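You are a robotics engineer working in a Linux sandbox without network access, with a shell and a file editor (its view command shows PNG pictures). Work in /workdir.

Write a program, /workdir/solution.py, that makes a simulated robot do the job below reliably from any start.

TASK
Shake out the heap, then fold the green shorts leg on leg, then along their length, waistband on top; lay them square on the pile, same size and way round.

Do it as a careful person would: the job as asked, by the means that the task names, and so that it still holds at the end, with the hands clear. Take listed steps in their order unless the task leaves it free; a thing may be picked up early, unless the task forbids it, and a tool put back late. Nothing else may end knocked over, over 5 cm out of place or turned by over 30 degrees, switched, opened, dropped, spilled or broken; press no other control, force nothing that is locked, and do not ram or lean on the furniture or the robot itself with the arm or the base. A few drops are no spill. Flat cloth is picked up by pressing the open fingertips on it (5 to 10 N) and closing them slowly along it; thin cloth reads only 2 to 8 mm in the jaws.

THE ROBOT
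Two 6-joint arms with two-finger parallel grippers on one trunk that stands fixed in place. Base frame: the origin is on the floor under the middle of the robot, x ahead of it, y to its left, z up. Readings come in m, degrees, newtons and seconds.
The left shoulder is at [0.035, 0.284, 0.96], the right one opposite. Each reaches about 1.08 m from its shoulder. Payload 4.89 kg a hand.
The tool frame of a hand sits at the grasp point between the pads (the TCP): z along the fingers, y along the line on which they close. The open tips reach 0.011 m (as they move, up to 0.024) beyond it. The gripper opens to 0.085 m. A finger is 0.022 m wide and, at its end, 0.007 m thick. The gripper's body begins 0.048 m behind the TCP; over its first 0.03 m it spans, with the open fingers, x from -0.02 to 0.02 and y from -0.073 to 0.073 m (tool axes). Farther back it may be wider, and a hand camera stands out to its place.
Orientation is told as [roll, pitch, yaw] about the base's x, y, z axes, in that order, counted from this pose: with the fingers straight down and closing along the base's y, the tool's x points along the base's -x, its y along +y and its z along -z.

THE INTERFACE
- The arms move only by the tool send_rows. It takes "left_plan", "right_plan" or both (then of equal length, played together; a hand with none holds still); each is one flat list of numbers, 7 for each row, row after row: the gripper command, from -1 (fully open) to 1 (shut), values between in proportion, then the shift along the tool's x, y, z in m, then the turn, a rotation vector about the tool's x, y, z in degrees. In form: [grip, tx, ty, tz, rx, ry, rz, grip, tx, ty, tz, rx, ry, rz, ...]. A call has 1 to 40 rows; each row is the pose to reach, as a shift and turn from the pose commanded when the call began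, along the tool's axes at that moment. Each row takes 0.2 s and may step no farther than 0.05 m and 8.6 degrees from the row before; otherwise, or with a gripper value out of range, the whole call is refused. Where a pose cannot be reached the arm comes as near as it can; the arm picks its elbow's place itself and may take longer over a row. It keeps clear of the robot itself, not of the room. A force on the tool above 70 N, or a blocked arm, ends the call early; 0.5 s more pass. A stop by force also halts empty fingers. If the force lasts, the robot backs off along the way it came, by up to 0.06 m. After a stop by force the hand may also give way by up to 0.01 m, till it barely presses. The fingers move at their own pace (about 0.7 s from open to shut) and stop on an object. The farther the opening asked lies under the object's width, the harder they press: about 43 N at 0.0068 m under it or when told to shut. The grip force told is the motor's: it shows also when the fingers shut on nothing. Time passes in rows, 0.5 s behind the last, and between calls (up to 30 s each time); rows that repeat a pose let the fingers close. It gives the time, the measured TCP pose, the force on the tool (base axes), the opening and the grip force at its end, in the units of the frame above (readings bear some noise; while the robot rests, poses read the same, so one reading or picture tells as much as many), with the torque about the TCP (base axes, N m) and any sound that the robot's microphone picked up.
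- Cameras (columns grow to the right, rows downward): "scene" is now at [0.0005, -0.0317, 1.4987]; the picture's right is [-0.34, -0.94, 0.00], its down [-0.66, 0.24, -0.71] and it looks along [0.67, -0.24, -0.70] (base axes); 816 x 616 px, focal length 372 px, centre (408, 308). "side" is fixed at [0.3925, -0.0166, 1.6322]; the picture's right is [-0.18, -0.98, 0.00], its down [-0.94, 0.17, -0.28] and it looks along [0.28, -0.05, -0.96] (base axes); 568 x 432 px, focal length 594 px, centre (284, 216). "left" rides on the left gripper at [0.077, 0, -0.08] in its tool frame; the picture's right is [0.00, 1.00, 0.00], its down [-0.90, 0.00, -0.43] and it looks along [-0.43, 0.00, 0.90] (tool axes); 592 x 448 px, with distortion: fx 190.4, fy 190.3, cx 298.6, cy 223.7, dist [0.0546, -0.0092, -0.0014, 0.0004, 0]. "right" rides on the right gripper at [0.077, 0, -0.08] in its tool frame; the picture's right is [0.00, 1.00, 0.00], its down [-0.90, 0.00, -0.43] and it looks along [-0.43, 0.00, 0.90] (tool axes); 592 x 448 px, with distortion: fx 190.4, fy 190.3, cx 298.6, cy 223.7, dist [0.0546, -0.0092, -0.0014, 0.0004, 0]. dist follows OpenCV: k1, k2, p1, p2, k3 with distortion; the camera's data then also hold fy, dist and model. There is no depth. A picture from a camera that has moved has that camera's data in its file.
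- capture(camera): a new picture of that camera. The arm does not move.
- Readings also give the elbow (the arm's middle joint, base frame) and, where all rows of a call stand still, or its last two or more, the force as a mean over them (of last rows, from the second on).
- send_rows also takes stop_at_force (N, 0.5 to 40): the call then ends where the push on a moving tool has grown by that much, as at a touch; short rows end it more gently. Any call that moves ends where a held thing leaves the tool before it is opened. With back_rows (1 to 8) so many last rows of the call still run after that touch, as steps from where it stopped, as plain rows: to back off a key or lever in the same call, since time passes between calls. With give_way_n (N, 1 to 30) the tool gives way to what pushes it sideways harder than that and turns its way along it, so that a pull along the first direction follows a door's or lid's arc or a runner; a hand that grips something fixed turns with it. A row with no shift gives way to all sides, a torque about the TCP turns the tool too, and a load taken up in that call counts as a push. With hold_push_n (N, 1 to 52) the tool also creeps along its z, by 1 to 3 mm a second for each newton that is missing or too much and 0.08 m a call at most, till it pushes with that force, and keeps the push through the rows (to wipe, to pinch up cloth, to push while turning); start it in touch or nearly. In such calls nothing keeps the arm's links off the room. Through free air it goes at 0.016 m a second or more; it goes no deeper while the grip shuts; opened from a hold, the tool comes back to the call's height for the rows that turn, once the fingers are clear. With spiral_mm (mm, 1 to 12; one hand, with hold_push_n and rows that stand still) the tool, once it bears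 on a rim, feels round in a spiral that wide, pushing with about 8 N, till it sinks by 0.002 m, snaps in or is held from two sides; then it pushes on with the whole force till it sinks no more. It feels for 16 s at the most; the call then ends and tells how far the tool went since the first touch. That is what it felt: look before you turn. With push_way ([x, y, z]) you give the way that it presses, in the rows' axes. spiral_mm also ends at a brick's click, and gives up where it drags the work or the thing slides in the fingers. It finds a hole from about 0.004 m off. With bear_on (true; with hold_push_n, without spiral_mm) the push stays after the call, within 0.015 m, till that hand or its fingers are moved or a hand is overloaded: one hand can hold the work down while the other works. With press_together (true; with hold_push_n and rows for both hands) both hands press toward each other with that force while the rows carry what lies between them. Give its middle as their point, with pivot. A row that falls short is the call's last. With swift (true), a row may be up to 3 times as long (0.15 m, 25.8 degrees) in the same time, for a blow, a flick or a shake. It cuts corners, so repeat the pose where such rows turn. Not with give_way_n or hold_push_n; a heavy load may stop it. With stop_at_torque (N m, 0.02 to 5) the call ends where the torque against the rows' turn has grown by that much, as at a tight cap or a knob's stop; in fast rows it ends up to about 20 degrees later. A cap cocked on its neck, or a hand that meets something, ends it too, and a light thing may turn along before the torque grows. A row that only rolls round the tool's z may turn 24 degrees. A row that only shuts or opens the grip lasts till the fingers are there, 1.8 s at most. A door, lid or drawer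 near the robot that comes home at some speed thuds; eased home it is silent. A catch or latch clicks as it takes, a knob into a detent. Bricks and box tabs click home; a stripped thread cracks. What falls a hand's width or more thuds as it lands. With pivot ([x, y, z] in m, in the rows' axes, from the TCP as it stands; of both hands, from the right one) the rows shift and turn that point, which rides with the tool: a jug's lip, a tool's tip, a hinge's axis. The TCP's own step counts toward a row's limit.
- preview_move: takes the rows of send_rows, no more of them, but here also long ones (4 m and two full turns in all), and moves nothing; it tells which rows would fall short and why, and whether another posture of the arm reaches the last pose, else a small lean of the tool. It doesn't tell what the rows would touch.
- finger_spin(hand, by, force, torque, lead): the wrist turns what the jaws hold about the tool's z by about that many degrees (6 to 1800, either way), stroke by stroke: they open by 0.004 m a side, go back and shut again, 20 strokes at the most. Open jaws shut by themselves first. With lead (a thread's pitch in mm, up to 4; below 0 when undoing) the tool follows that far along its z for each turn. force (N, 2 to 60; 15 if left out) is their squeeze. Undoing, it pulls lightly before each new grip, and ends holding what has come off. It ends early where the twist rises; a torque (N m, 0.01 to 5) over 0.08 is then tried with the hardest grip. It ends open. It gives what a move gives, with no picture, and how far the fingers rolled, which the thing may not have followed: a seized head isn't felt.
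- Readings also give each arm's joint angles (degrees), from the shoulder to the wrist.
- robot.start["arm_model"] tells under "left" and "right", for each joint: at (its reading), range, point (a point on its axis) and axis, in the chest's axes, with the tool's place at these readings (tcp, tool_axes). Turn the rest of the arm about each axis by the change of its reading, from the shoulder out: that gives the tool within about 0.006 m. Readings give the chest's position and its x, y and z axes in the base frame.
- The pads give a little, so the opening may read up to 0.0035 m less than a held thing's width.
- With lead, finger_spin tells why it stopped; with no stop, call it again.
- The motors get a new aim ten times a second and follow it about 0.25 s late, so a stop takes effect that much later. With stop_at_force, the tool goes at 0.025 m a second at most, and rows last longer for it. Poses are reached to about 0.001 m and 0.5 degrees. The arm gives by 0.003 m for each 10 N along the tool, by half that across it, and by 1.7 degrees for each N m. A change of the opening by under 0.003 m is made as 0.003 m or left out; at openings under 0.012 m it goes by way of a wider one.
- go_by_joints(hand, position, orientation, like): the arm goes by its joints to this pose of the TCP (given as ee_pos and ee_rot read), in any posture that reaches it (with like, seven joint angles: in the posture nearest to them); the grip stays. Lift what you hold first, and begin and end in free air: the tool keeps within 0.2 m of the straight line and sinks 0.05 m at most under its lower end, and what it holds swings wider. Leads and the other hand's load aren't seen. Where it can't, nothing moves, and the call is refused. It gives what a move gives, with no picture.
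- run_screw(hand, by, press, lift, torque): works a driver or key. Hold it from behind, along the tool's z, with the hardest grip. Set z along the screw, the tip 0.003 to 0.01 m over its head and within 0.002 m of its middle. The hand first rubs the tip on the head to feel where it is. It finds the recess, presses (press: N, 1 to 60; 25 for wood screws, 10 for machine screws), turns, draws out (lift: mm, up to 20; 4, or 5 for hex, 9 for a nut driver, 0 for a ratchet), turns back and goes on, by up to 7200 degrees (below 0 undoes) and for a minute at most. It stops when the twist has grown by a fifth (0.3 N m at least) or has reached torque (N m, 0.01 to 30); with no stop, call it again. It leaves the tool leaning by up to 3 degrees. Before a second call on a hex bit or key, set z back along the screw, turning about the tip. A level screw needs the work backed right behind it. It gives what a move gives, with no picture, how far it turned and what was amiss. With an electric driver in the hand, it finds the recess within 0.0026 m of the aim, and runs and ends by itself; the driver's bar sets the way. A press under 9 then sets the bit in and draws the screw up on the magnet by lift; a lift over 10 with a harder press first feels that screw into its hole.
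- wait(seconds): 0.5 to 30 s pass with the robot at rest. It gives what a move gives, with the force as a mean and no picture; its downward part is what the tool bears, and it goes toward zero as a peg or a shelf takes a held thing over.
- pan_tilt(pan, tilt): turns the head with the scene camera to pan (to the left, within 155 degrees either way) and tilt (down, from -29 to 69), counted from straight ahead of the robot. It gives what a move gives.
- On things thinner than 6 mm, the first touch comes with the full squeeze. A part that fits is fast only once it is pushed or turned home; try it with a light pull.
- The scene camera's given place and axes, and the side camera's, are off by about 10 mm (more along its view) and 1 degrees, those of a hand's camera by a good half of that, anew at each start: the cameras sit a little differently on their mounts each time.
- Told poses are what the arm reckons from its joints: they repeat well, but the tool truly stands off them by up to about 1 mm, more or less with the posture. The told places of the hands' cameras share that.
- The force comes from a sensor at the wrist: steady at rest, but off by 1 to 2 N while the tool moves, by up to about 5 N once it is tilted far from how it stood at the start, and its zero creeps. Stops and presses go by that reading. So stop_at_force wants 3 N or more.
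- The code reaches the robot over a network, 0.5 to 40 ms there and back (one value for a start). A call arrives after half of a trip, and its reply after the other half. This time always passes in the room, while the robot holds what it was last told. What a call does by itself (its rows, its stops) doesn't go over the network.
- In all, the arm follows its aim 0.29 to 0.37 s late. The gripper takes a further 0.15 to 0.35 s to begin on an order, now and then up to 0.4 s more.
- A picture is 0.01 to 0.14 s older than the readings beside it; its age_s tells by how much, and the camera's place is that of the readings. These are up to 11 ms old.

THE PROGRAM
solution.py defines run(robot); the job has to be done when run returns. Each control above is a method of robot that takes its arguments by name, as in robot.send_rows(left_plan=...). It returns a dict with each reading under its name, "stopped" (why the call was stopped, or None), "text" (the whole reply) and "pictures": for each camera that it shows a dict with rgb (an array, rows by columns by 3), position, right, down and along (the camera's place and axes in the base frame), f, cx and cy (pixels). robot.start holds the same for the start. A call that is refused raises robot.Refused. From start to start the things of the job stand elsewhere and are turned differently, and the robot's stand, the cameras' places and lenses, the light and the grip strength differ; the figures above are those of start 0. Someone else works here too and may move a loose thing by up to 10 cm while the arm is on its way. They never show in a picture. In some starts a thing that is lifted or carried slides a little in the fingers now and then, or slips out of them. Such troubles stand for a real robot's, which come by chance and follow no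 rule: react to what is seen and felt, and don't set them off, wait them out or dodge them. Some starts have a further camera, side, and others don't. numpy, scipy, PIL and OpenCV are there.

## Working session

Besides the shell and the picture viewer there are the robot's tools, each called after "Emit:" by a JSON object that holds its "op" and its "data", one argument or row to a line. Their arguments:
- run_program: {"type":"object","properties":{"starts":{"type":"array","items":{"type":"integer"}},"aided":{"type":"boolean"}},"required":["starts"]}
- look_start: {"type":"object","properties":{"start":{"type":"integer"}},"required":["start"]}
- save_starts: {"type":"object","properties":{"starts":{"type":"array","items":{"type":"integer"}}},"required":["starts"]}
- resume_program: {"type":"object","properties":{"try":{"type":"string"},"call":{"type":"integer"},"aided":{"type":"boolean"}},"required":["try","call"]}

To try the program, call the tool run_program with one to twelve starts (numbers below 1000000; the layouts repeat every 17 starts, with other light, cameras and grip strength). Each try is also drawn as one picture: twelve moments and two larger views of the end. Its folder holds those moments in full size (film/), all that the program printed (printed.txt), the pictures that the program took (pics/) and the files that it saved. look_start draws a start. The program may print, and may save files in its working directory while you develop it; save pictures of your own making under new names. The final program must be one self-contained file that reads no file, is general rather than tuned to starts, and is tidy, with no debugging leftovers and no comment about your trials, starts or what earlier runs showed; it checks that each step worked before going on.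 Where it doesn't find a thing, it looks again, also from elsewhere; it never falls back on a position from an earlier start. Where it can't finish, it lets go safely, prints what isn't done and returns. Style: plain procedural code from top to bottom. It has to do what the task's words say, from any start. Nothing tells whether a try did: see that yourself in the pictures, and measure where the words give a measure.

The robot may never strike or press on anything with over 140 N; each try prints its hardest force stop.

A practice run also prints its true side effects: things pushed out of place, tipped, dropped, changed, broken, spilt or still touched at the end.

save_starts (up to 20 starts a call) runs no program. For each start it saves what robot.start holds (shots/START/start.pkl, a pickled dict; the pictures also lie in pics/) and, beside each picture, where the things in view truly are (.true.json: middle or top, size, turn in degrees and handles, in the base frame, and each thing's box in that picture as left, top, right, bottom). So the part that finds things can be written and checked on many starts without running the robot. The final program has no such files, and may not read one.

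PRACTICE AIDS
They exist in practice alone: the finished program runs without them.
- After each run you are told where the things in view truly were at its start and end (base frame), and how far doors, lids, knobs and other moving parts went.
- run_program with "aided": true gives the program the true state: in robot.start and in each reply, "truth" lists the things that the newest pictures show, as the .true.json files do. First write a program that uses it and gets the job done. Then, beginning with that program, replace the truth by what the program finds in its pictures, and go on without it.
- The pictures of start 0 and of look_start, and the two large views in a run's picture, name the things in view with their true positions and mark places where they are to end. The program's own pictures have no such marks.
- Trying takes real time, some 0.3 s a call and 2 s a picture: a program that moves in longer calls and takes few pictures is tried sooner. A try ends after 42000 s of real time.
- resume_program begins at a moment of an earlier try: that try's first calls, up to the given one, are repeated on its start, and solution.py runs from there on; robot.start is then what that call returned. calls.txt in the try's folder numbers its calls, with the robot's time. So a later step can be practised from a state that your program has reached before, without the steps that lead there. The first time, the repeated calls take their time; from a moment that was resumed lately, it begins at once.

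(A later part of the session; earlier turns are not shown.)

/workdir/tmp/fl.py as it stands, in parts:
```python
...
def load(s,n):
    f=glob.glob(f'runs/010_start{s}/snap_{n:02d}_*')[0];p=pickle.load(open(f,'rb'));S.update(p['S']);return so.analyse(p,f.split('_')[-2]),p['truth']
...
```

```bash
cd /workdir; cat src/c_fold.py
```

```text
# ---------------------------------------------------------------- handling cloth

def pinch_pose(h, xy, closing, yaw_near, opening, lean=(0, 0), height=0.002):
    """Both open fingertips on the cloth at xy, to close along the given angle."""
    yaw = wrap(closing - 90, yaw_near, 180)
    pose = on_tips(h, xy, height, yaw, opening, lean, way(yaw), 40)
    if np.linalg.norm(tips(pose, opening)[:2] - xy) > 0.012:
        raise Trouble("the cloth is out of the %s hand's reach" % h)
    return pose


def pinch(poses, opening, force=7):
    """Presses the open fingertips on the cloth and closes them slowly; wider again where they catch nothing."""
    go(with_other({h: moved(h, pose, [0, 0, 0.1]) for h, pose in poses.items()}), opening={h: opening for h in poses})
    empty = list(poses)
    for gap in (opening, opening + 0.012, min(opening + 0.024, OPEN)):
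        go({h: poses[h] + [0, 0, 0.015, 0, 0, 0] for h in empty}, {h: poses[h] for h in empty}, opening={h: gap for h in empty})
        log("at")  #dev
        play({h: [(pose_of(h), row) for row in (gap, gap, gap, gap / 2, 0)] for h in empty}, hold_push_n=force)
        log("pinched")  #dev
        empty = [h for h in poses if width(h) < 0.0008]
        if not empty:
            S["holding"] |= set(poses)
            return
        go(shifted(empty, [0, 0, 0.02]), opening={h: gap for h in empty})
    release({h: [0, 0, 0.02] for h in poses})
    raise Trouble("the fingers catch no cloth")


def release(back, opening=0.035):
    """Opens and draws the hands out of the cloth, by hand along the given shift, then upward."""
    set_jaws(list(back), opening)
    out = {h: moved(h, pose_of(h), shift) for h, shift in back.items()}
    go(out, {h: moved(h, pose, [0, 0, 0.13]) for h, pose in out.items()})
    log("released")  #dev


def shake(hands, depth, times):
    low, high = shifted(hands, [0, 0, -depth]), shifted(hands, [0, 0, 0])
    play({h: [(pose[h], 0) for pose in (low, low, high, high) * times] for h in hands}, swift=True)
    log("shaken")  #dev


def between_hands():
    return tips(pose_of("left")) - tips(pose_of("right"))


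def stretch(longest):
    """Parts the hands till the cloth between them is just taut; returns that distance."""
    line = between_hands()

    def pull():
        return np.subtract(S["reading"]["right_force"], S["reading"]["left_force"]) @ unit(line) / 2

    slack, more = min(pull(), 2.0), longest - np.linalg.norm(line)
    if more > 0.004:
        go({h: moved(h, pose_of(h), SIDE[h] * more / 2 * unit(line)) for h in HANDS}, stop_at_force=3.5)
    log("stretched %.3f %.1f" % (np.linalg.norm(between_hands()), pull() - slack))  #dev
    return np.linalg.norm(between_hands()) - 0.0012 * max(pull() - slack, 0)


def pair(frame, u, span, height, yaws, lean=0):
    """Both hands side by side across a frame, as near to u as they reach; they point inward when they are close."""
    inward = np.clip((0.29 - span) / 0.007, 0, 22)
    for back in np.arange(0, 0.3, 0.02) * np.sign(to_base(frame, [u, 0])[0] - 0.6):
        spots = {h: to_base(frame, [u - back, SIDE[h] * span / 2]) for h in HANDS}
        poses = {h: on_tips(h, spots[h], height, np.clip(frame[2] + yaws[h], *bearing(h, spots[h]) + np.array([-135, 135])), 0,
                            lean * way(frame[2]) + inward * way(frame[2] - 90 * SIDE[h])) for h in HANDS}
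        if all(np.linalg.norm(tips(poses[h])[:2] - spots[h]) < 0.002 for h in HANDS):
            break
    return poses


def mirrored(yaw):
    return {h: yaw * SIDE[h] for h in HANDS}


def held_frame():
    """The frame between the two hands, with the left one on its left, and their distance."""
    line = between_hands()[:2]
    return np.r_[tips(pose_of("left"))[:2] - line / 2, wrap(heading(line) - 90)], np.linalg.norm(line)


def carry(frame, u, height, yaws):
    """The stations that take the cloth in both hands up to a place, without changing their distance."""
    start, span = held_frame()
    end = np.r_[to_base(frame, [u, 0]), frame[2]]
    low = {h: tips(pose_of(h))[2] - S["table"] for h in HANDS}
    turns = {h: pose_of(h)[3] - start[2] for h in HANDS}
    stations = []
    for share in (0.25, 0.5, 0.75, 1):
        turned = {h: turns[h] + share * (yaws[h] - turns[h]) for h in HANDS}
        poses = {h: pair(start + share * (end - start), 0, span, low[h] + share ** 0.7 * (height - low[h]), turned)[h] for h in HANDS}
        stations.append(poses)
    return stations


def let_go():
    """Puts down whatever is still held, over the free table, and clears the hands."""
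    if len(S["holding"]) == 2:
        set_jaws(["right"], 0.05)
    idle = [h for h in HANDS if h not in S["holding"]]
    set_jaws(idle, 0.05)
    go({h: reachable(h, pose_of(h)[:2] + [0, 0.05 * SIDE[h]], max(pose_of(h)[2] - S["table"], 0.2), pose_of(h)[3]) for h in idle},
       {h: parked(h) for h in idle})
    for h in list(S["holding"]):
        yaw = pose_of(h)[3]
        go({h: reachable(h, S["work"] - [0, 0.1 * SIDE[h]], max(pose_of(h)[2] - S["table"], 0.4), yaw)},
           {h: reachable(h, S["work"] + [0, 0.12 * SIDE[h]], 0.12, yaw)})
        release({h: [0, 0, 0.05]}, OPEN)
        S["shorts"] = S["work"]


# ---------------------------------------------------------------- shaking out

def shorts_in(picture, xy, half=0.55, step=0.0025):
    """The outline of the shorts in a picture, or None."""
    rings = [ring for ring in outlines(without_pile(picture), xy, S["table"] + 0.006, half, step)
             if edge_distance(ring.mean(0)) > -0.03]
    return rings[0] if rings else None


def see_shorts(distance, yaw=0.0, h=None):
    """The outline of the shorts on the table."""
    for xy in (S["shorts"], S["work"], S["work"] + [-0.15, -0.15], S["work"] + [0.1, 0.3]):
        for _ in range(2):
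            ring = shorts_in(look(xy, distance, yaw, h), xy)
            if ring is None or area(ring) < 0.015:
                break
            S["shorts"] = (ring.max(0) + ring.min(0)) / 2
            if np.linalg.norm(S["shorts"] - xy) < 0.09:
                return ring
            xy = S["shorts"]
        else:
            return ring
    raise Trouble("the shorts are not seen")


def take_tip(ring, score, h=None, ahead=None, yaw=None):
    """Pinches the tip of an outline that has the best score among those that lie free and within reach."""
    reach = np.min([np.linalg.norm(ring - BASE[hand], axis=1) for hand in ([h] if h else HANDS)], 0)
    score = score - 3 * np.maximum(0.01 - free_distance(ring), 0) - 3 * np.maximum(reach - (1.0 if h else 0.9), 0)
    index = np.argmax(score - 3 * np.maximum(0.08 - wall_distance(ring), 0))
    tip = ring[index]
    inward = unit(ring[np.arange(index - 14, index + 15) % len(ring)].mean(0) - tip)
    h = h or nearer_hand(tip)
    across = heading(inward) if ahead is None else ahead + np.clip(wrap(heading(inward) - ahead), -35, 35)
    S["tips"].append(tip)
    pinch({h: pinch_pose(h, tip + 0.028 * inward, across + 90, bearing(h, tip) if yaw is None else yaw, 0.05, height=0.003)}, 0.05)
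    return h


def hanging_length(h):
    """About how far the cloth hangs down from a hand, as the head sees it."""
    picture = without_pile(take("scene"))
    hand = pose_of(h)[:3]
    ahead = unit(hand[:2] - picture["position"][:2])
    side, drop = np.meshgrid(np.arange(-0.2, 0.2, 0.005), np.arange(0, 0.8, 0.005))
    plane = np.concatenate([hand[:2] + side[..., None] * [-ahead[1], ahead[0]], hand[2] - drop[..., None]], -1)
    pixels = project(picture, plane).astype(np.float32)
    mask = (cv2.remap(picture["green"], pixels[..., 0], pixels[..., 1], cv2.INTER_LINEAR) > 0.5).astype(np.uint8)
    count, labels = cv2.connectedComponents(cv2.morphologyEx(mask, cv2.MORPH_CLOSE, np.ones((7, 3), np.uint8)))
    sizes = np.bincount(labels[drop < 0.4], minlength=count + 1)[1:]
    if sizes.max() < 60:
        raise Trouble("no cloth is seen hanging from the %s hand" % h)
    return float(np.clip(drop[labels == 1 + np.argmax(sizes)].max(), 0.3, 0.68))


def take_lowest_point(h, twist):
    """Shakes the shorts from one hand, trails their lowest point on the table and takes it with the other."""
    other, away = OTHER[h], 90 * SIDE[h]
    frame = best_place([(-0.1, 0, 0.03), (0.03, 0.1, 0.03), (0.03, -0.1, 0.03), (0.3, 0, 0)],
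                       [(other, -0.05, 0, 0.9), (h, -0.03, 0, 0.88), (h, 0.35, 0, 0.9)], away + np.arange(-30, 31, 15), away)[0]
    yaw, top = twist * SIDE[h], to_base(frame, [-0.03, 0])
    go({h: reachable(h, (pose_of(h)[:2] + top) / 2, 0.35, (pose_of(h)[3] + yaw) / 2), other: parked(other)},
       {h: reachable(h, top, 0.78, yaw)}, opening={other: OPEN})
    shake([h], 0.1, 2)
    length = hanging_length(h)
    log("hang %.3f" % length)  #dev
    yaw_other, u = (frame[2], 0.04) if twist < 0 else (frame[2] + 180 * SIDE[other], -0.1)
    go({h: reachable(h, top, length, yaw)},
       {h: reachable(h, to_base(frame, [0.34, 0]), max(length - 0.25, 0.1), yaw, -20 * way(frame[2])),
        other: reachable(other, to_base(frame, [u, 0]), 0.27, yaw_other)})
    for _ in range(3):
        ring = shorts_in(take(other), to_base(frame, [0.1, 0]), 0.35)
        height = pose_of(h)[2] - S["table"]
        if ring is not None and (height < 0.13 or to_frame(frame, ring)[:, 0].min() < to_frame(frame, pose_of(h)[:2])[0] - 0.2):
            return take_tip(ring, -to_frame(frame, ring)[:, 0], other, frame[2], yaw_other)
        go({h: moved(h, pose_of(h), np.r_[0.07 * way(frame[2]), -min(0.12, height - 0.08)])})
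    raise Trouble("the trailing end is not seen")


def spread(yaws):
    """Shakes the shorts between the hands and lays them down, their lowest part far away; returns where that lies."""
    frame = S["flat"]
    go(*carry(frame, -0.25, 0.58, yaws))
    span = stretch(S["span"])
    shake(HANDS, 0.08, 1)
    take("scene")  #dev
    go(pair(frame, -0.02, span, 0.44, yaws, 20), pair(frame, -0.34, span, 0.2, yaws, 15), pair(frame, -0.45, span - 0.02, 0.1, yaws, 15))
    log("spread")  #dev
    ring = shorts_in(take("scene"), S["work"])
    if ring is None:
        return np.array([-0.1, 0])
    uv = to_frame(frame, ring)
    excess = np.clip(uv[:, 0].max() + 0.01, 0, 0.15)
    if excess > 0.02:
        go(pair(frame, -0.45, span - 0.02, 0.12 + 1.2 * excess, yaws, 15))
    return uv[uv[:, 0] > uv[:, 0].max() - 0.1].mean(0) - [excess, 0]


def find_waist(picture, ring):
    """The waistband's edge from its left corner to its right one, or None.

    It is straight, has its seam as a thin dark line beside it and the body of the shorts behind it.
    """
    ahead, behind = np.roll(ring, -6, 0) - ring, ring - np.roll(ring, 6, 0)
    bend = wrap(heading(ahead.T) - heading(behind.T))
    inward = way(heading((ahead + behind).T) + 90).T
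    depths = BAND + np.arange(-0.018, 0.0221, 0.002)
    light = sample(picture, "light", ring[:, None] + inward[:, None] * depths[:, None], S["table"] + 0.005)
    light = sum(np.roll(light, k, 0) for k in range(-2, 3)) / 5
    dip = (np.minimum(light[:, :-6], light[:, 6:]) - light[:, 3:-3]).max(1)
    seam = np.clip((dip - 0.005) / 0.012, 0, 1)
    corners = np.nonzero((bend > 35) & (bend >= np.max([np.roll(bend, k) for k in range(-5, 6)], 0)))[0]
    best, waist = 0.75, None
    for first in corners:
        for last in corners:
            index = np.arange(first, last + 1 + len(ring) * (last < first))[::-1] % len(ring)
            edge = ring[index]
            chord, frame = np.linalg.norm(edge[0] - edge[-1]), waist_frame(edge)
            if not 0.31 < chord < 0.42 or len(index) > chord / 0.004 * 1.2 or abs(wrap(frame[2] - S["flat"][2])) > 60:
                continue
            crook = np.abs(to_frame(frame, edge)[:, 0]).max()
            body = to_base(frame, np.stack(np.meshgrid(-np.arange(0.03, 0.12, 0.01), np.linspace(-0.45, 0.45, 20) * chord), -1))
            filled = sample(picture, "green", body, S["table"] + 0.005).mean()
            score = seam[index[6:-6]].mean() - 2 * abs(chord - 0.375) - 25 * max(crook - 0.042, 0) - 3 * (1 - filled)
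            log("edge %.2f seam %.2f chord %.3f crook %.3f filled %.2f" % (score, seam[index[6:-6]].mean(), chord, crook, filled))  #dev
            if score > best:
                best, waist = score, edge
    dev_waist(waist, best)  #dev
    return waist


def waist_frame(edge):
    """The frame between the corners of the waistband; u runs away from the legs."""
    return np.r_[(edge[0] + edge[-1]) / 2, heading(edge[0] - edge[-1]) - 90]


def corner(ring, angle):
    """The index of the point of an outline that lies farthest along an angle."""
    return np.argmax(ring @ way(angle))


def open_up():
    """Shakes out the heap and changes the hold from corner to corner until the waistband lies open; returns its frame.

    Held by both hems, the shorts lay their waistband down. Held otherwise, they lay down a hem, which is taken next.
    """
    ring = see_shorts(0.6)
    log("see heap")  #dev
    tried = sum(np.linalg.norm(ring - tip, axis=1) < 0.04 for tip in S["tips"])
    h = take_tip(ring, np.linalg.norm(ring - ring.mean(0), axis=1) - 0.2 * tried)
    h = take_lowest_point(h, -50)
    set_jaws([OTHER[h]], OPEN)
    twist = 70 if "t" in S["variant"] else -55  #dev
    take_lowest_point(h, twist)
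    frame, yaws, h = S["flat"], mirrored(twist), None
    for _ in range(S["spreads"]):
        low = spread(yaws)
        h = OTHER[h] if h else "left" if low[1] > 0 else "right"
        release({h: np.r_[0.03 * way(frame[2] + 90 * SIDE[h]), 0.04]}, OPEN)
        xy = to_base(frame, [low[0] - 0.03, low[1] / 2])
        picture = look(xy, 0.36, frame[2], h)
        ring = shorts_in(picture, xy, 0.4, 0.002)
        log("see spread")  #dev
        if ring is None:
            raise Trouble("the spread shorts are not seen")
        edge = find_waist(picture, ring)
        if edge is not None:
            release({OTHER[h]: [0, 0, 0.04]}, OPEN)
            return waist_frame(edge)
        take_tip(ring, to_frame(frame, ring)[:, 0], h, frame[2] + 180, frame[2])
        yaws = {h: 0, OTHER[h]: np.clip(yaws[OTHER[h]] - 180 * SIDE[OTHER[h]], -135, 135)}
        if "t" not in S["variant"]: yaws = mirrored(-30)  #dev
    raise Trouble("the waistband does not show")


def waist_corners(ring, angle):
    return {h: ring[corner(ring, angle + 45 * SIDE[h])] for h in HANDS}


def lay_flat(corners):
    """Takes the waistband by both corners, shakes the shorts and lays them out, the legs toward the robot."""
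    frame, yaws = S["flat"], mirrored(-45)
    angle = heading(corners["left"] - corners["right"]) - 90
    inward = {h: angle - 130 * SIDE[h] for h in HANDS}
    pinch({h: pinch_pose(h, corners[h] + 0.03 * way(inward[h]), inward[h], angle + yaws[h], 0.044) for h in HANDS}, 0.044)
    yaws = mirrored(-40)
    go(*carry(frame, -0.4, 0.6, yaws))
    span = stretch(2 * WAIST - 0.04)
    shake(HANDS, 0.12, 2)
    take("scene")  #dev
    go(*[pair(frame, u, span, height, yaws, lean) for u, height, lean in
         ((-0.52, 0.46, 0), (-0.26, 0.23, -10), (-0.07, 0.06, -10), (-0.025, 0.02, 0), (-0.025, 0.004, 0))])
    release({h: [0, 0, 0.03] for h in HANDS}, 0.055)


def crossings(points, axis, value):
    """Where an outline crosses the line on which one coordinate has this value: the other one, sorted."""
    side = points[:, axis] > value
    found = np.sort(points[side != np.roll(side, 1), 1 - axis])
    if not len(found):
        raise Trouble("the shorts do not lie as expected")
    return found


def shake_out():
    """Leaves the shorts spread flat, and returns their outline."""
    frame = open_up()
    xy = to_base(frame, [-0.05, 0])
    ring = shorts_in(look(xy, 0.42, frame[2], "left"), xy, 0.4, 0.002)
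    if ring is None:
        raise Trouble("the waistband is not seen")
    for least in (0.2, 0.195, 0.185):
        corners = waist_corners(ring, frame[2])
        dev_corners(corners)  #dev
        if not 0.29 < np.linalg.norm(corners["left"] - corners["right"]) < 0.43:
            break
        lay_flat(corners)
        frame = S["flat"]
        S["shorts"] = to_base(frame, [-LENGTH / 2, 0])
        ring = see_shorts(0.5, frame[2], "left")
        log("see flat %.3f" % area(ring))  #dev
        if area(ring) > least:
            return ring
    raise Trouble("the shorts do not lie flat")


# ---------------------------------------------------------------- folding

def fold_leg_on_leg(ring):
    """Turns the left half over onto the right one, by its corners at the waistband and at the hem."""
    angle, opening = S["flat"][2], 0.042
    waist = waist_corners(ring, angle)
    dev_corners(waist)  #dev
    hem = corner(ring, angle + 135)
    while edge_distance(ring[hem]) < 0.005 and np.linalg.norm(ring[hem] - waist["left"]) > 0.36:
        hem -= 1
    length = np.linalg.norm(ring[hem] - waist["left"])
    slant = 0 if "v" in S["variant"] else 40  #dev
    starts = {"left": waist["left"], "right": ring[hem]}
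    ends = {"left": waist["right"], "right": waist["right"] + length * unit(ring[corner(ring, angle - 135)] - waist["right"])}
    inward = {"left": -90 - slant, "right": -90 + slant}
    for h in HANDS:
        inset = -0.02 * SIDE[h] * way(angle) * (slant == 0)  #dev
        bite = 0.028 if slant else 0.022  #dev
        starts[h] = starts[h] + inset + bite * way(angle + inward[h])
        ends[h] = ends[h] + inset + (bite + 0.016) * way(angle - inward[h])
    yaws = {h: angle + inward[h] + 90 for h in HANDS}
    tries = [{h: pinch_pose(h, starts[h], yaws[h] - 90, yaws[h], opening, lean * way(yaws[h])) for h, lean in zip(HANDS, leans)}
             for leans in ((0, 0), (0, 15), (0, 25), (15, 30), (20, 40))]
    poses = max(tries, key=lambda poses: min(arm_gap(poses), 0.07))
    pinch(poses, opening)
    out = {h: way(angle - inward[h] + 180) for h in HANDS}
    stations = []
    for share, rise in ((0.1, 0.3), (0.3, 0.65), (0.5, 0.85), (0.7, 0.65), (0.9, 0.25), (1, 0.08), (1, 0)):
        lean = {h: share * (-30 if "r" in S["variant"] else 20) * out[h] + (1 - share) * poses[h][4:] for h in HANDS}  #dev
        stations.append({h: on_tips(h, starts[h] + share * (ends[h] - starts[h]), 0.01 + rise * np.linalg.norm(ends[h] - starts[h]) / 2,
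                                    angle + (inward[h] + 90) * (1 - 2 * share), 0.026 * share, lean[h], most=50) for h in HANDS})
    go(*stations, step=0.04)
    take("scene"), take("left"), take("right"), log("folded")  #dev
    if "n" in S["variant"]: release({h: np.r_[0.01 * out[h], 0.03] for h in HANDS}, 0.05)  #dev
    else:  #dev
        release({h: np.r_[0.055 * out[h], 0] for h in HANDS}, 0.026)


def see_half():
    """The frame of the once folded shorts, at the waistband's end of their fold, and their outline in it."""
    frame = S["flat"]
    S["shorts"] = to_base(frame, [-LENGTH / 2, -0.13])
    ring = see_shorts(0.45, frame[2], "left")
    take("scene")  #dev
    uv = to_frame(frame, ring)
    top = uv[:, 0].max()
    far, near = (crossings(uv, 0, top - u)[-1] for u in (0.07, 0.25))
    frame = np.r_[to_base(frame, [top - 0.07, far]), frame[2] + heading([0.18, far - near])]
    uv = to_frame(frame, ring)
    frame[:2] = to_base(frame, [np.mean([crossings(uv, 1, v)[-1] for v in (-0.04, -0.09, -0.14)]), 0])
    uv = to_frame(frame, ring)
    widths = np.array([np.ptp(crossings(uv, 0, u)) for u in (-0.04, -RISE, -0.38)])
    log("see half %s %s %.3f" % (frame.round(3), widths.round(3), area(ring)))  #dev
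    if np.abs(widths - [WAIST + 0.01, HIP, HIP]).max() > 0.06:
        raise Trouble("the legs do not lie on each other")
    return frame, uv


def laying(pile, span):
    """The stations that lay the shorts on the pile from their second fold, the waistband far away."""
    frame = np.r_[to_base(pile, [0, -0.035 - span / 2]), pile[2]]
    return [pair(frame, u, span, PILE_HEIGHT + height, mirrored(-90), lean) for u, height, lean in
            ((0.275, 0.29, 0), (0.28, 0.245, 10), (0.16, 0.14, 20), (0.06, 0.05, 30), (0.025, 0.012, 30))]


def stacking_offset(ring):
    """The least offset of the pile from its own place at which both hands reach over all of it, clear of an outline."""
    places = []
    for u in np.arange(-0.14, 0.05, 0.02):
        for v in np.arange(-0.3, 0.01, 0.02):
            offset = to_base(S["pile"], [u, v]) - S["pile"][:2]
            pile = S["pile"] + np.r_[offset - S["offset"], 0]
            overhang = -edge_distance(to_base(pile, MIDDLE + BOARD * [[-1, -1], [-1, 1]])).min()
            gap = (np.abs(to_frame(pile, ring) - MIDDLE) - BOARD).max(1).min()
            reach = np.linalg.norm(to_base(pile, [0.28, -0.255]) - BASE["right"])
            if reach < 1.06 and overhang < 0.09:
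                places.append((abs(v) + 1.5 * abs(u) + 3 * max(reach - 1.02, 0) + 10 * max(0.02 - gap, 0), offset, pile))
    for _, offset, pile in sorted(places, key=lambda place: place[0]):
        stations = laying(pile, 0.22)
        if all(arm_gap(poses) > 0.015 for poses in stations) and all(pose[4:] @ way(pile[2]) > 5 for pose in stations[-1].values()):
            log("stacking cost %.2f" % _)  #dev
            return offset
    raise Trouble("the pile is out of reach")


def fold_onto_pile(frame, uv):
    """Lifts the shorts across their crotch, so that waist and legs hang together, and lays them on the pile."""
    sides = crossings(uv, 0, 0.02 - RISE)[[0, -1]] + [0.028, -0.03]
    span, yaws = np.ptp(sides), mirrored(-90)
    line = np.r_[to_base(frame, [-RISE, sides.mean()]), frame[2]]
    opening, force = (0.07, 10) if "g" in S["variant"] else (0.05, 8)  #dev
    poses = pair(line, 0, span, 0.02, yaws)
    pinch({h: pinch_pose(h, tips(poses[h])[:2], line[2], poses[h][3], opening, poses[h][4:], 0.004) for h in HANDS}, opening, force)
    go(pair(line, 0, span, 0.34, yaws), step=0.035)
    span = stretch(span + 0.012)
    take("scene"), take("left"), log("pack up")  #dev
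    stations = laying(S["pile"], span)
    go(stations[0], step=0.035)
    take("scene"), log("over pile")  #dev
    go(*stations[1:], step=0.03)
    take("scene"), log("on pile")  #dev
    release({h: np.r_[-0.04 * way(S["pile"][2]), 0.025] for h in HANDS}, 0.045)


def see_stack():
    """How far the shorts stick out over the pile."""
    middle = to_base(S["pile"], MIDDLE)
    rings = outlines(look(middle, 0.45, S["pile"][2], "left"), middle, S["table"] + PILE_HEIGHT + 0.005)
    uv = to_frame(S["pile"], rings[0])
    take("scene"), log("see stacked %s %s" % (uv.min(0).round(3), uv.max(0).round(3)))  #dev


# ---------------------------------------------------------------- the job

def fold_and_stack():
    slide_pile(S["aside"], 0.03)
    fold_leg_on_leg(shake_out())
    slide_pile(stacking_offset(to_base(*see_half())), 0.015)
    fold_onto_pile(*see_half())
    see_stack()
    while np.linalg.norm(S["offset"]) > 0.02:
        S["offset"] = S["offset"] + push_pile(-S["offset"])
    see_stack()
    log("end")  #dev


def run(robot):
    S.update({"robot": robot, "reading": robot.start, "holding": set(), "wood": {}, "tips": [], "table": 0.0,
              "opening": {h: OPEN for h in HANDS}, "camera shift": np.zeros(2), "offset": np.zeros(2)})
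    dev_begin()  #dev
    try:
        survey()
        make_room()
        for _ in range(S["rounds"]):
            try:
                fold_and_stack()
                return
            except Trouble as trouble:
                log("trouble %s" % trouble)  #dev
                if S["reading"]["time"] > 110: raise  #dev
                let_go()
        raise Trouble("too many tries")
    except Trouble as trouble:
        print("Not done:", trouble)
```

```bash
cd /workdir; cat src/z_dev.py src/y_dry.py build.sh; cat mock3.py
```

```text
#dev-begin
LAYOUTS = [(0.713, -0.07), (0.767, 0.003), (0.792, -0.047), (0.692, -0.054), (0.499, -0.086), (0.671, -0.013), (0.702, 0.03), (0.694, 0.039), (0.709, -0.038), (0.68, -0.016), (0.449, -0.303), (0.51, -0.073), (0.569, -0.062), (0.573, 0.204), (0.802, 0.126), (0.523, 0.044), (0.781, 0.09)]
VARIANTS = {0: "t", 1: "ng", 2: "tv", 3: "trg", 4: "tn", 5: "vg", 7: "tg", 10: "tvr", 12: "r", 13: "tvn", 14: "tng", 16: "g"}


def truth(name="hiking"):
    for t in S["reading"].get("truth") or []:
        if name in t["name"]:
            S["truth", name] = t
            break
    return S.get(("truth", name))


def dev_begin():
    S["t0"], S["n"], S["log"], S["rounds"], S["variant"] = time.time(), 0, open("log.txt", "w"), 3, "t"
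    S["span"], S["spreads"] = 0.57, 4
    if truth():
        k = int(np.argmin(np.linalg.norm(np.array(LAYOUTS) - truth()["centre"][:2], axis=1)))
        S["variant"] = VARIANTS.get(k, "t")
        log("layout %d variant %s" % (k, S["variant"]))


def log(tag):
    r = S["reading"]
    S["tag"] = re.sub(r"\W+", "", tag.split()[0])
    print("[%s] real %.0f t %.1f" % (tag, time.time() - S["t0"], r["time"]), *["| %s %s f %s w %.4f" % (h[0], pose_of(h).round(3).tolist(), r[h + "_force"], width(h)) for h in HANDS], file=S["log"], flush=True)
    t = truth()
    if t:
        print("    H", t["own_corners"][:2], "W", t["own_corners"][2:], "neck", t["neck"], "open", t["lies_open"], "top", t["top_z"], "corners", t["corners"], file=S["log"], flush=True)


def keep(picture, camera):
    S["n"] += 1
    with open("snap_%02d_%s_%s.pkl" % (S["n"], camera, S.get("tag")), "wb") as f:
        pickle.dump({**picture, "truth": truth(), "S": {k: S.get(k) for k in ("table", "pile", "edges", "wood", "flat", "shorts", "work", "offset", "camera shift")}, "reading": {k: v for k, v in S["reading"].items() if k not in ("pictures", "truth")}}, f)
    print("    snap", S["n"], camera, file=S["log"], flush=True)


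def dev_waist(edge, best):
    t = truth()
    if edge is None:
        log("no waist")
    elif t:
        W = np.array(t["own_corners"])[2:, :2]
        log("waist %.2f error %s" % (best, np.linalg.norm(edge[[0, -1], None] - W, axis=2).min(1).round(3)))


def dev_corners(corners):
    t = truth()
    if t:
        W = np.array(t["own_corners"])[2:, :2]
        log("corners %s" % [(c - W[np.argmin(np.linalg.norm(W - c, axis=1))]).round(3).tolist() for c in corners.values()])
#dev-end

_play = play
def play(paths, again=6, **options):
    t = S["reading"]["time"]
    r = _play(paths, again, **options)
    miss = max(np.linalg.norm(pose_of(h)[:3] - paths[h][-1][0][:3]) for h in paths)
    n = len(next(iter(paths.values())))
    slow = S["reading"]["time"] - t - 0.2 * n - 0.5
    if (miss > 0.004 or slow > 1.5) and not options: log("miss %.3f slow %.1f gap %.2f %s" % (miss, slow, arm_gap({h: pose_of(h) for h in HANDS}), S["reading"]["text"][:300].replace("\n", " ")))
    return r
def pinch(poses, opening, force=7):
    go(with_other({h: moved(h, pose, [0, 0, 0.1]) for h, pose in poses.items()}), opening={h: opening for h in poses})
    go(poses)
    log("drypinch gap %.2f" % arm_gap({h: pose_of(h) for h in HANDS}))
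    take("scene")
def stretch(longest): return longest
def check_hold(): pass
def fold_and_stack():
    global take
    FLAT=np.array([[0,.195],[0,-.195],[.275,-.277],[.46,-.29],[.475,-.02],[.27,0],[.475,.02],[.46,.29],[.275,.277]])*[-1,1]
    HALF=np.vstack([FLAT[[1,2,3,4,5]],[0,0]])
    slide_pile(S["aside"], 0.03)
    table = S["table"]; f = S["flat"]; real = take
    take = lambda c: None
    S["table"] = table + 0.14
    lay_flat({h: to_base(f, [-0.04, 0.19 * SIDE[h]]) for h in HANDS})
    take = lambda c: real(c) if c == "scene" else None
    fold_leg_on_leg(resample(to_base(f, FLAT[::-1]), 0.004))
    S["table"] = table; take = real
    half = resample(HALF[::-1], 0.004)
    slide_pile(stacking_offset(np.array([[5., 5.]])) * 0.6, 0.015)
    keep_pile = S["pile"]
    S["pile"] = S["pile"] + np.r_[stacking_offset(to_base(f, half)) - S["offset"], 0]
    S["table"] = table + 0.14
    take = lambda c: None
    fold_onto_pile(f, half)
    S["table"] = table; take = real; S["pile"] = keep_pile
    while np.linalg.norm(S["offset"]) > 0.02:
        S["offset"] = S["offset"] + push_pile(-S["offset"])
    look_at_pile()
    log("end")
cat src/a_core.py src/b_survey.py src/c_fold.py src/z_dev.py > solution.py
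"""Kinematic stand-in with drawn pictures: checks crashes, row limits, reach, arm gap."""
import sys,copy,pickle,glob,importlib,io,os,collections
import numpy as np,cv2
from scipy.spatial.transform import Rotation as Rot
sys.path.insert(0,'/workdir')
import solution as so
from solution import S,to_base,way
RUN={0:'006_start0',1:'006_start1',2:'006_start2',3:'006_start3',4:'006_start4',5:'006_start5',6:'006_start6',7:'006_start7',8:'006_start8',9:'006_start9',10:'007_start27',11:'006_start11',12:'007_start29',13:'007_start30',14:'007_start31',15:'006_start15',16:'007_start33'}
FLAT=np.array([[0,.195],[0,-.195],[.275,-.277],[.46,-.29],[.475,-.02],[.27,0],[.475,.02],[.46,.29],[.275,.277]])*[-1,1]
HEAP=np.array([[-.13,0],[-.02,-.13],[.11,-.08],[.06,.12],[-.05,.07]])
u,v=np.meshgrid(np.arange(592),np.arange(448))
RAYS=cv2.undistortPoints(np.stack([u,v],-1).reshape(-1,1,2).astype(np.float32),np.array([[190.4,0,298.6],[0,190.3,223.7],[0,0,1]]),np.array([0.0546,-0.0092,-0.0014,0.0004,0])).reshape(448,592,2)
np.set_printoptions(precision=2,suppress=True)
class Mock:
    class Refused(Exception): pass
    def __init__(s,i):
        s.start=pickle.load(open(f'/workdir/shots/{i}/start.pkl','rb'))
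        s.r=copy.deepcopy(s.start); s.r['pictures']={};s.calls=0;s.stage='survey';s.bad=collections.defaultdict(float)
        s.real=[pickle.load(open(glob.glob(f'/workdir/runs/{RUN[i]}/snap_0%d_*'%k)[0],'rb')) for k in (1,2,3)]
        s.lean=collections.defaultdict(float);s.shape=None;s.seam=None
    def send_rows(s,left_plan=None,right_plan=None,swift=False,**kw):
        s.calls+=1;s.r['stopped']=None
        for h,pl in (('left',left_plan),('right',right_plan)):
            if pl is None: continue
            a=np.reshape(pl,(-1,7));assert 1<=len(a)<=40
            p0=np.array(s.r[h+'_ee_pos']);R0=Rot.from_euler('xyz',s.r[h+'_ee_rot'],degrees=True).as_matrix()@so.DOWN;lp,lR=p0,R0
            for row in a:
                assert -1<=row[0]<=1
                p=p0+R0@row[1:4];R=R0@Rot.from_rotvec(row[4:],degrees=True).as_matrix();k=3 if swift else 1
                assert np.linalg.norm(p-lp)<=0.05*k and np.degrees(Rot.from_matrix(lR.T@R).magnitude())<=8.6*k,(s.stage,np.linalg.norm(p-lp))
                lp,lR=p,R
                if 'stop_at_force' in kw and p[2]<.752: p[2]=.751;s.r['stopped']='force'
                s.r[h+'_ee_pos']=list(p.round(4));s.r[h+'_ee_rot']=list(Rot.from_matrix(R@so.DOWN).as_euler('xyz',degrees=True).round(1))
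                old=S['reading'];S['reading']=s.r;ps=so.pose_of(h);room=so.posture(h,ps)[0];S['reading']=old
                if room<-.004 and room<s.bad.get((s.stage,h),(0,))[0]: s.bad[s.stage,h]=(round(float(room),3),ps.round(2).tolist())
                if s.r['stopped']: break
            s.r[h+'_gripper_width']=max((1-row[0])/2*0.085,0.004)
            s.lean[s.stage,h]=max(s.lean[s.stage,h],np.hypot(*ps[4:]))
        s.r['time']+=len(a)*0.2+0.5
        return copy.deepcopy(s.r)
    def pan_tilt(s,pan,tilt): return copy.deepcopy(s.r)
    def capture(s,camera):
        if s.real: return {'pictures':{camera:s.real.pop(0)}}
        if camera=='scene':
            p=dict(s.start['pictures']['left']);p.update(position=np.array([0,0,1.5]),right=np.array([0,-1.,0]),down=np.array([-.707,0,-.707]),along=np.array([.707,0,-.707]))
        else:
            R=Rot.from_euler('xyz',s.r[camera+'_ee_rot'],degrees=True).as_matrix()@so.DOWN
            p=dict(s.start['pictures'][camera]);p.update(position=np.array(s.r[camera+'_ee_pos'])+R@[.077,0,-.08],right=R@[0,1,0],down=R@[-.9026,0,-.4305],along=R@[-.4305,0,.9026])
        d=p['along']+RAYS[...,:1]*p['right']+RAYS[...,1:]*p['down'];d[...,2]=np.minimum(d[...,2],-1e-3)
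        im=np.zeros((448,592,3),np.float32)+[200,170,118]
        for poly,z,seam in ((s.shape,.746,s.seam),(to_base(s.pile,so.PACK),.78,None)):
            if poly is None: continue
            xy=p['position'][:2]+d[...,:2]*((z-p['position'][2])/d[...,2:])
            m=np.zeros((2000,2000),np.float32);px=lambda q:((q+[0,1])*1000).round().astype(np.int32)
            cv2.fillPoly(m,[px(poly)],1);k=np.ones_like(m)
            if seam is not None: cv2.line(k,*map(tuple,px(seam).tolist()),.85,3)
            q=((xy+[0,1])*1000).astype(np.float32)
            a=cv2.remap(m,q[...,0],q[...,1],1)[...,None];im=im*(1-a)+a*np.array([70,115,80])*cv2.remap(k,q[...,0],q[...,1],1)[...,None]
        p['rgb']=im.astype(np.uint8)
        return {'pictures':{camera:p}}
COL={'spread':(200,200,200),'lay_flat':(0,160,0),'fold_leg_on_leg':(255,0,0)};IMS=[]
HALF=FLAT[[1,2,3,4,5]];HALF=np.vstack([HALF,[0,0]])
def trial(i,variant,seed=0,verbose=False):
    importlib.reload(so);global S;S=so.S
    m=Mock(i);rng=np.random.default_rng(seed+100*i);last={'n':0};times=collections.Counter();shapes=[];piles=[];gaps=collections.defaultdict(lambda:1)
    def log(t):
        if verbose or t.startswith(('trouble','gaps','short','stacking')): print("   ",m.stage," ".join(t.split())[:600])
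        if t.startswith('pushed'):
            m.pile=m.pile+np.r_[np.array(t[8:-1].split(),float),0];piles.append(m.pile.copy())
    so.log=log;so.keep=lambda *a:None;so.dev_begin=lambda:S.update(rounds=1,variant=variant,span=.57,spreads=4);so.dev_waist=lambda e,r:e;so.dev_corners=lambda c:0
    so.hanging_length=lambda h:0.6
    ft=so.find_things
    def find_things(*a):
        m.pile,heap=ft(*a);m.shape=heap+HEAP;return m.pile.copy(),heap
    so.find_things=find_things
    bp=so.best_place
    def best_place(*a):
        f,c=bp(*a)
        if m.stage=='take_lowest_point': m.shape=to_base(f,[[-.03,0],[.1,-.07],[.25,-.05],[.25,.05],[.1,.07]]);m.seam=None
        return f,c
    so.best_place=best_place
    rt=so.route
    def route(*a):
        rows=rt(*a)
        if rows: gaps[m.stage]=min(gaps[m.stage],*[so.arm_gap(r) for r in rows])
        return rows
    so.route=route
    def wrap(name,after,before=None):
        fn=getattr(so,name)
        def w(*a):
            if before: before()
            old=m.stage;m.stage=name;t=m.r['time'];r=fn(*a);m.stage=old;times[name]+=round(m.r['time']-t)
            after(r)
            if name in COL: shapes.append((COL[name],m.shape))
            return r
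        setattr(so,name,w)
    def spread():
        last['n']+=1;f=S['flat']
        if last['n']<3:
            side=rng.choice([-1,1]);m.shape=to_base(f,[[-.02,side*.1],[-.2,side*.24],[-.4,side*.2],[-.4,-side*.2],[-.25,-side*.15]]);m.seam=None;return
        f=np.r_[to_base(f,[rng.uniform(-.08,-.01),rng.uniform(-.03,.03)]),f[2]+rng.uniform(-12,12)]
        m.shape=to_base(f,[[0,.19],[0,-.19],[-.25,-.23],[-.33,0],[-.25,.23]]);m.seam=to_base(f,[[-.034,.2],[-.034,-.2]])
    def flat(_): f=S['flat'];m.shape=to_base(f,FLAT);m.seam=to_base(f,[[-.034,.2],[-.034,-.2]])
    def half(_): m.shape=to_base(S['flat'],HALF);m.seam=None
    def gone(_): m.shape=None
    def none(r): pass
    for n,a in (('survey',none),('open_up',none),('take_lowest_point',none),('lay_flat',flat),('fold_leg_on_leg',half),('slide_pile',none),('fold_onto_pile',gone)): wrap(n,a)
    wrap('spread',none,spread)
    m.stage='look'
    so.run(m)
    print(i,variant,'t',round(m.r['time']),'calls',m.calls,list(times.values()),'flat',S['flat'].round(2),'aside %.2f'%np.linalg.norm(S['aside']),'offset',S['offset'].round(2),'gaps',{k[:8]:round(float(g),2) for k,g in gaps.items() if g<.05})
    for k,b in m.bad.items():
        if b[0]<-.015: print('      ',k,b)
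    im=np.full((270,340,3),255,np.uint8);px=lambda q:np.c_[(1.1-q[:,1])*200,(1.35-q[:,0])*200].astype(np.int32)
    for n,o in S['edges']: cv2.polylines(im,[px(np.array([n*o+2*n[::-1]*[1,-1],n*o-2*n[::-1]*[1,-1]]))],False,(0,0,255))
    cv2.fillPoly(im,[px(to_base(S['pile'],so.PACK))],(0,100,0))
    for p in piles[:-1]: cv2.polylines(im,[px(to_base(p,so.MIDDLE+so.BOARD*[[1,1],[1,-1],[-1,-1],[-1,1]]))],True,(0,200,255))
    for c,q in shapes: cv2.polylines(im,[px(q)],True,c)
    for h in so.HANDS: cv2.circle(im,tuple(px(so.BASE[h][None])[0].tolist()),200,(150,200,200))
    cv2.putText(im,str(i),(5,15),0,.5,(0,0,0));IMS.append(im)
if __name__=='__main__':
    for i in map(int,sys.argv[1].split(',')):
        for vv in sys.argv[2].split(','): trial(i,vv,int(sys.argv[3]) if len(sys.argv)>3 else 0,len(sys.argv)>4)
    from mont import mont
    mont(IMS,5,1,'tmp/a.png')
```

```bash
cd /workdir; for s in 1 3 4 6 7 13 14 15 16 2 10 12; do echo == $s; grep -h -m2 "short\|trouble\|drypinch\|gaps" runs/013_start$s/log.txt | cut -c1-520; done
```

```text
== 1
[drypinch gap 0.22] real 135 t 41.2 | l [0.876, 0.321, 0.905, -34.9, 0.025, -0.139] f [0.2, -0.5, -0.2] w 0.0449 | r [0.902, -0.015, 0.906, 45.1, 10.87, 10.908] f [1.0, 0.3, 0.8] w 0.0446
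[short 10 time: 60.1 left_ee_pos: [0.9119, 0.3338, 1.0168] left_ee_rot: [1.0, -14.2, -35.3] left_force: [0.5, -0.5, -0.9] left_moment: [0.06, 0.03, 0.03] left_gripper_width: 0.0422 left_gripper_force: 0.0 left_joint angles: [-5.7, 45.3, 0.0, 48.7, 105.5, 81.5, -39.9] left_elbow: [0.3609, 0.443, 1.259] right_ee_pos: [0.5656, 0.3116, 1.0186] right_ee_rot: [-2.5, -29.4, 45.6] right_force: [1.4, 1.0, 0.2] right] real 190 t 60.1 | l [0.912, 0.334, 1.017, -35.175, 12.172, -7.38] f [0.5, -0.5, -0.9] w 0.0422 | r [0.566, 0
== 3
[drypinch gap 0.21] real 141 t 46.6 | l [0.876, 0.282, 0.905, -35.1, -0.106, 0.197] f [1.1, -0.1, 0.4] w 0.0449 | r [0.903, -0.054, 0.907, 44.891, 7.438, 7.27] f [-0.5, 1.0, -0.2] w 0.0445
[short 10 time: 66.7 left_ee_pos: [0.9119, 0.2942, 1.0118] left_ee_rot: [0.8, -14.6, -34.9] left_force: [0.4, -0.3, 0.0] left_moment: [0.02, 0.05, -0.01] left_gripper_width: 0.0421 left_gripper_force: 0.1 left_joint angles: [-2.9, 46.0, 0.0, 48.4, 106.5, 81.7, -36.8] left_elbow: [0.3661, 0.428, 1.2549] right_ee_pos: [0.5489, 0.2819, 1.017] right_ee_rot: [-2.3, -29.0, 45.7] right_force: [-0.1, 0.8, 0.8] righ] real 190 t 66.7 | l [0.912, 0.294, 1.012, -34.798, 12.436, -7.69] f [0.4, -0.3, 0.0] w 0.0421 | r [0.549, 0.
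== 4
[drypinch gap 0.20] real 94 t 33.0 | l [0.718, 0.266, 0.905, -20.0, 0.12, -0.256] f [-0.9, -0.4, 0.4] w 0.0439 | r [0.832, -0.048, 0.905, 60.4, 0.099, 0.174] f [0.1, 0.1, 0.0] w 0.0439
[short 11 time: 51.9 left_ee_pos: [0.7533, 0.2865, 1.011] left_ee_rot: [0.0, -0.1, -20.1] left_force: [-0.6, -0.9, 0.2] left_moment: [0.13, -0.11, 0.0] left_gripper_width: 0.0425 left_gripper_force: 0.1 left_joint angles: [-0.1, 29.4, 0.0, 72.1, 101.6, 89.9, -20.2] left_elbow: [0.2679, 0.4131, 1.3299] right_ee_pos: [0.3707, 0.2097, 1.0083] right_ee_rot: [-1.0, -1.0, 59.8] right_force: [0.4, -0.1, 0.1] right] real 140 t 51.9 | l [0.753, 0.286, 1.011, -20.1, 0.094, -0.034] f [-0.6, -0.9, 0.2] w 0.0425 | r [0.371, 0.2
== 6
[drypinch gap 0.19] real 99 t 31.9 | l [0.896, 0.222, 0.905, -45.2, 0.212, 0.07] f [0.5, 0.8, 0.1] w 0.0440 | r [0.866, -0.111, 0.905, 35.1, 0.024, 0.139] f [-0.1, 0.4, 0.5] w 0.0444
[short 10 time: 51.6 left_ee_pos: [0.9319, 0.2293, 1.0183] left_ee_rot: [1.6, -18.9, -45.2] left_force: [0.8, 0.7, 0.6] left_moment: [-0.07, 0.13, -0.01] left_gripper_width: 0.042 left_gripper_force: 0.1 left_joint angles: [0.4, 49.8, 0.0, 42.0, 106.6, 78.0, -43.0] left_elbow: [0.3851, 0.411, 1.2341] right_ee_pos: [0.5817, 0.2612, 1.0201] right_ee_rot: [-0.9, -34.5, 35.4] right_force: [0.3, -0.4, 2.0] right] real 154 t 51.6 | l [0.932, 0.229, 1.018, -44.934, 14.47, -12.259] f [0.8, 0.7, 0.6] w 0.0420 | r [0.582, 0.
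== 7
[drypinch gap 0.22] real 129 t 42.1 | l [0.877, 0.301, 0.905, -35.0, 0.115, 0.164] f [-0.7, 0.9, 0.5] w 0.0444 | r [0.902, -0.036, 0.907, 44.874, 10.768, 10.445] f [0.9, 0.0, 0.0] w 0.0439
[short 10 time: 60.4 left_ee_pos: [0.9117, 0.3139, 1.0184] left_ee_rot: [1.0, -13.9, -34.9] left_force: [-0.7, -0.5, 0.6] left_moment: [0.06, -0.09, 0.04] left_gripper_width: 0.0416 left_gripper_force: 0.3 left_joint angles: [-4.1, 45.8, 0.0, 47.5, 104.9, 82.1, -38.1] left_elbow: [0.364, 0.4349, 1.2559] right_ee_pos: [0.5594, 0.2924, 1.0187] right_ee_rot: [-3.0, -29.5, 45.8] right_force: [0.7, -0.3, 0.0] ri] real 184 t 60.4 | l [0.912, 0.314, 1.018, -34.778, 11.977, -7.124] f [-0.7, -0.5, 0.6] w 0.0416 | r [0.559, 
== 13
[drypinch gap 0.22] real 92 t 31.0 | l [0.657, 0.517, 0.905, -20.3, 0.059, -0.128] f [-0.2, 0.7, -0.5] w 0.0441 | r [0.77, 0.198, 0.908, 60.04, 7.387, 13.402] f [-0.3, 0.5, 0.2] w 0.0441
[short 7 time: 50.6 left_ee_pos: [0.6889, 0.535, 1.0279] left_ee_rot: [0.0, 0.0, 5.3] left_force: [-0.4, 0.0, 0.1] left_moment: [0.0, -0.07, 0.0] left_gripper_width: 0.042 left_gripper_force: 0.0 left_joint angles: [-22.5, 19.8, 0.0, 83.5, 103.3, 90.0, -17.1] left_elbow: [0.195, 0.4682, 1.3601] left hand out of reach, approached as far as the arm can: row 9 (row 9: the arm would meet the other arm; short b] real 149 t 50.6 | l [0.689, 0.535, 1.028, 5.3, 0.0, 0.0] f [-0.4, 0.0, 0.1] w 0.0420 | r [0.46, 0.383, 1.031,
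== 14
[drypinch gap 0.22] real 143 t 43.4 | l [0.921, 0.277, 0.905, -40.2, 0.217, -0.053] f [0.1, 0.2, 0.1] w 0.0435 | r [0.917, -0.061, 0.908, 39.7, 11.849, 9.837] f [0.9, 0.5, -0.4] w 0.0445
[short 10 time: 62.0 left_ee_pos: [0.9556, 0.2882, 1.0122] left_ee_rot: [0.8, -19.0, -40.0] left_force: [0.2, 0.0, 0.8] left_moment: [0.04, 0.07, 0.0] left_gripper_width: 0.0419 left_gripper_force: 0.1 left_joint angles: [-3.4, 52.6, 0.0, 37.8, 105.0, 77.7, -41.7] left_elbow: [0.3971, 0.4329, 1.218] right_ee_pos: [0.6169, 0.3081, 1.0158] right_ee_rot: [-2.3, -38.3, 40.6] right_force: [1.2, 0.4, 0.9] right_m] real 195 t 62.0 | l [0.956, 0.288, 1.012, -39.866, 15.078, -11.588] f [0.2, 0.0, 0.8] w 0.0419 | r [0.617, 0
== 15
[drypinch gap 0.21] real 136 t 44.1 | l [0.772, 0.373, 0.904, -30.2, 0.223, -0.014] f [-0.2, -0.2, 0.1] w 0.0444 | r [0.83, 0.045, 0.904, 49.996, 3.355, 3.842] f [0.3, 0.9, -0.8] w 0.0440
[short 9 time: 63.5 left_ee_pos: [0.8102, 0.387, 1.0196] left_ee_rot: [-0.1, -0.4, -29.8] left_force: [-0.1, 0.0, 0.4] left_moment: [0.01, -0.03, 0.0] left_gripper_width: 0.0424 left_gripper_force: 0.0 left_joint angles: [-7.9, 35.7, 0.0, 60.7, 96.7, 89.7, -37.6] left_elbow: [0.3069, 0.4469, 1.3049] right_ee_pos: [0.4974, 0.3081, 1.0241] right_ee_rot: [-2.7, -23.4, 50.7] right_force: [1.7, 0.2, -1.1] right] real 193 t 63.5 | l [0.81, 0.387, 1.02, -29.8, 0.297, -0.286] f [-0.1, 0.0, 0.4] w 0.0424 | r [0.497, 0.308, 
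== 16
[drypinch gap 0.22] real 140 t 43.0 | l [0.931, 0.288, 0.905, -40.1, -0.165, 0.27] f [-0.6, -1.1, 0.7] w 0.0437 | r [0.927, -0.05, 0.907, 39.913, 11.673, 9.892] f [0.4, 0.4, 0.4] w 0.0441
[short 9 time: 61.4 left_ee_pos: [0.9651, 0.2975, 1.0131] left_ee_rot: [1.3, -19.6, -40.3] left_force: [-0.5, -0.1, 0.5] left_moment: [0.02, -0.08, 0.07] left_gripper_width: 0.0424 left_gripper_force: 0.0 left_joint angles: [-4.1, 53.9, 0.0, 35.4, 104.6, 77.4, -42.4] left_elbow: [0.403, 0.438, 1.21] right_ee_pos: [0.6305, 0.3214, 1.0173] right_ee_rot: [-2.0, -38.7, 40.5] right_force: [0.3, -0.4, 0.2] right] real 187 t 61.4 | l [0.965, 0.298, 1.013, -40.075, 15.803, -11.664] f [-0.5, -0.1, 0.5] w 0.0424 | r [0.63, 0
== 2
[drypinch gap 0.21] real 151 t 44.9 | l [0.9, 0.246, 0.905, -40.3, -0.076, 0.065] f [0.4, 0.1, -0.4] w 0.0444 | r [0.9, -0.088, 0.905, 40.191, 4.101, 3.203] f [0.2, 0.1, -0.3] w 0.0444
[gaps [ 0.19  0.16  0.14  0.11  0.09  0.08  0.08  0.08  0.07  0.04  0.   -0.02
== 10
[drypinch gap 0.18] real 145 t 47.1 | l [0.646, 0.107, 0.905, -15.0, 0.071, -0.122] f [1.0, 0.2, 0.0] w 0.0444 | r [0.787, -0.195, 0.905, 65.1, -0.084, -0.181] f [0.1, -0.3, 0.2] w 0.0440
[drypinch gap 0.20] real 202 t 67.0 | l [0.679, 0.128, 0.906, 24.7, 0.0, 0.0] f [0.9, -0.2, -0.8] w 0.0420 | r [0.259, 0.038, 0.905, 24.9, -0.175, 0.139] f [0.3, 0.1, 0.5] w 0.0420
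== 12
[drypinch gap 0.18] real 104 t 33.1 | l [0.736, 0.146, 0.905, -15.0, -0.148, -0.167] f [-0.6, -0.1, 0.3] w 0.0435 | r [0.878, -0.156, 0.905, 65.1, 0.133, 0.049] f [0.1, -1.2, -0.2] w 0.0444
[drypinch gap 0.09] real 168 t 54.1 | l [0.771, 0.17, 0.904, -15.1, -0.141, 0.245] f [-0.7, 0.1, 0.4] w 0.0420 | r [0.451, 0.117, 0.905, 65.0, -0.133, -0.048] f [0.4, -0.2, 0.4] w 0.0420
```

```bash
cd /workdir; python - <<'E'
import pickle,numpy as np
s=pickle.load(open('shots/0/start.pkl','rb'))
import pprint
pprint.pprint(s['arm_model'],width=160)
E
ls runs | tail -30; ls runs/013_start1
```

```text
{'left': {'at': [10.28, 18.33, 0.0, 82.19, 100.49, 90.02, 10.29],
          'axis': [[0.0, 0.0, -1.0],
                   [0.1785, 0.9839, 0.0],
                   [0.0, 0.0, 0.0],
                   [0.1785, 0.9839, 0.0],
                   [-0.1785, -0.9839, 0.0],
                   [0.9839, -0.1785, -0.0006],
                   [0.0006, -0.0004, 1.0]],
          'point': [[0.06, 0.42, 0.0],
                    [0.0354, 0.2842, 0.0],
                    [0.0354, 0.2842, 0.0],
                    [0.1903, 0.3892, 0.4034],
                    [0.5695, 0.3204, 0.3318],
                    [0.5468, 0.1955, 0.3318],
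                    [0.6452, 0.1777, 0.2318]],
          'range': [[-170.0, 170.0], [-95.0, 112.0], [0.0, 0.0], [2.0, 164.0], [-66.0, 273.0], [-170.0, 170.0], [-175.0, 175.0]],
          'slides': [False, False, False, False, False, False, False],
          'tcp': [0.6451, 0.1777, 0.0897],
          'tool_axes': [[-1.0, -0.0002, 0.0006], [-0.0002, 1.0, 0.0004], [-0.0006, 0.0004, -1.0]]},
 'right': {'at': [-2.65, 8.14, 0.0, 98.8, 106.93, 90.01, -2.65],
           'axis': [[0.0, 0.0, 1.0],
                    [0.0463, 0.9989, 0.0],
                    [0.0, 0.0, 0.0],
                    [0.0463, 0.9989, 0.0],
                    [-0.0463, -0.9989, 0.0],
                    [-0.9989, 0.0463, 0.0001],
                    [-0.0001, -0.0001, -1.0]],
           'point': [[0.06, -0.42, 0.0],
                     [0.0664, -0.2822, 0.0],
                     [0.0664, -0.2822, 0.0],
                     [0.1204, -0.4158, 0.4207],
                     [0.495, -0.4331, 0.3065],
                     [0.5009, -0.3063, 0.3065],
                     [0.6008, -0.3109, 0.2065]],
           'range': [[-170.0, 170.0], [-95.0, 112.0], [0.0, 0.0], [2.0, 164.0], [-66.0, 273.0], [-170.0, 170.0], [-175.0, 175.0]],
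           'slides': [False, False, False, False, False, False, False],
           'tcp': [0.6008, -0.3109, 0.0645],
           'tool_axes': [[-1.0, 0.0, 0.0001], [0.0, 1.0, -0.0001], [-0.0001, -0.0001, -1.0]]}}
009_start13
009_start14
009_start15
009_start6
010_start0
010_start1
010_start10
010_start12
010_start13
010_start14
010_start16
010_start2
010_start3
010_start4
010_start5
010_start7
011_start0
012_start6
013_start1
013_start10
013_start12
013_start13
013_start14
013_start15
013_start16
013_start2
013_start3
013_start4
013_start6
013_start7
calls.txt
film
film.png
log.txt
pics
printed.txt
snap_01_left_layout.pkl
snap_02_right_layout.pkl
snap_03_scene_layout.pkl
snap_04_left_touched.pkl
snap_05_left_pile.pkl
snap_06_left_places.pkl
snap_07_left_pushed.pkl
solution.py
```

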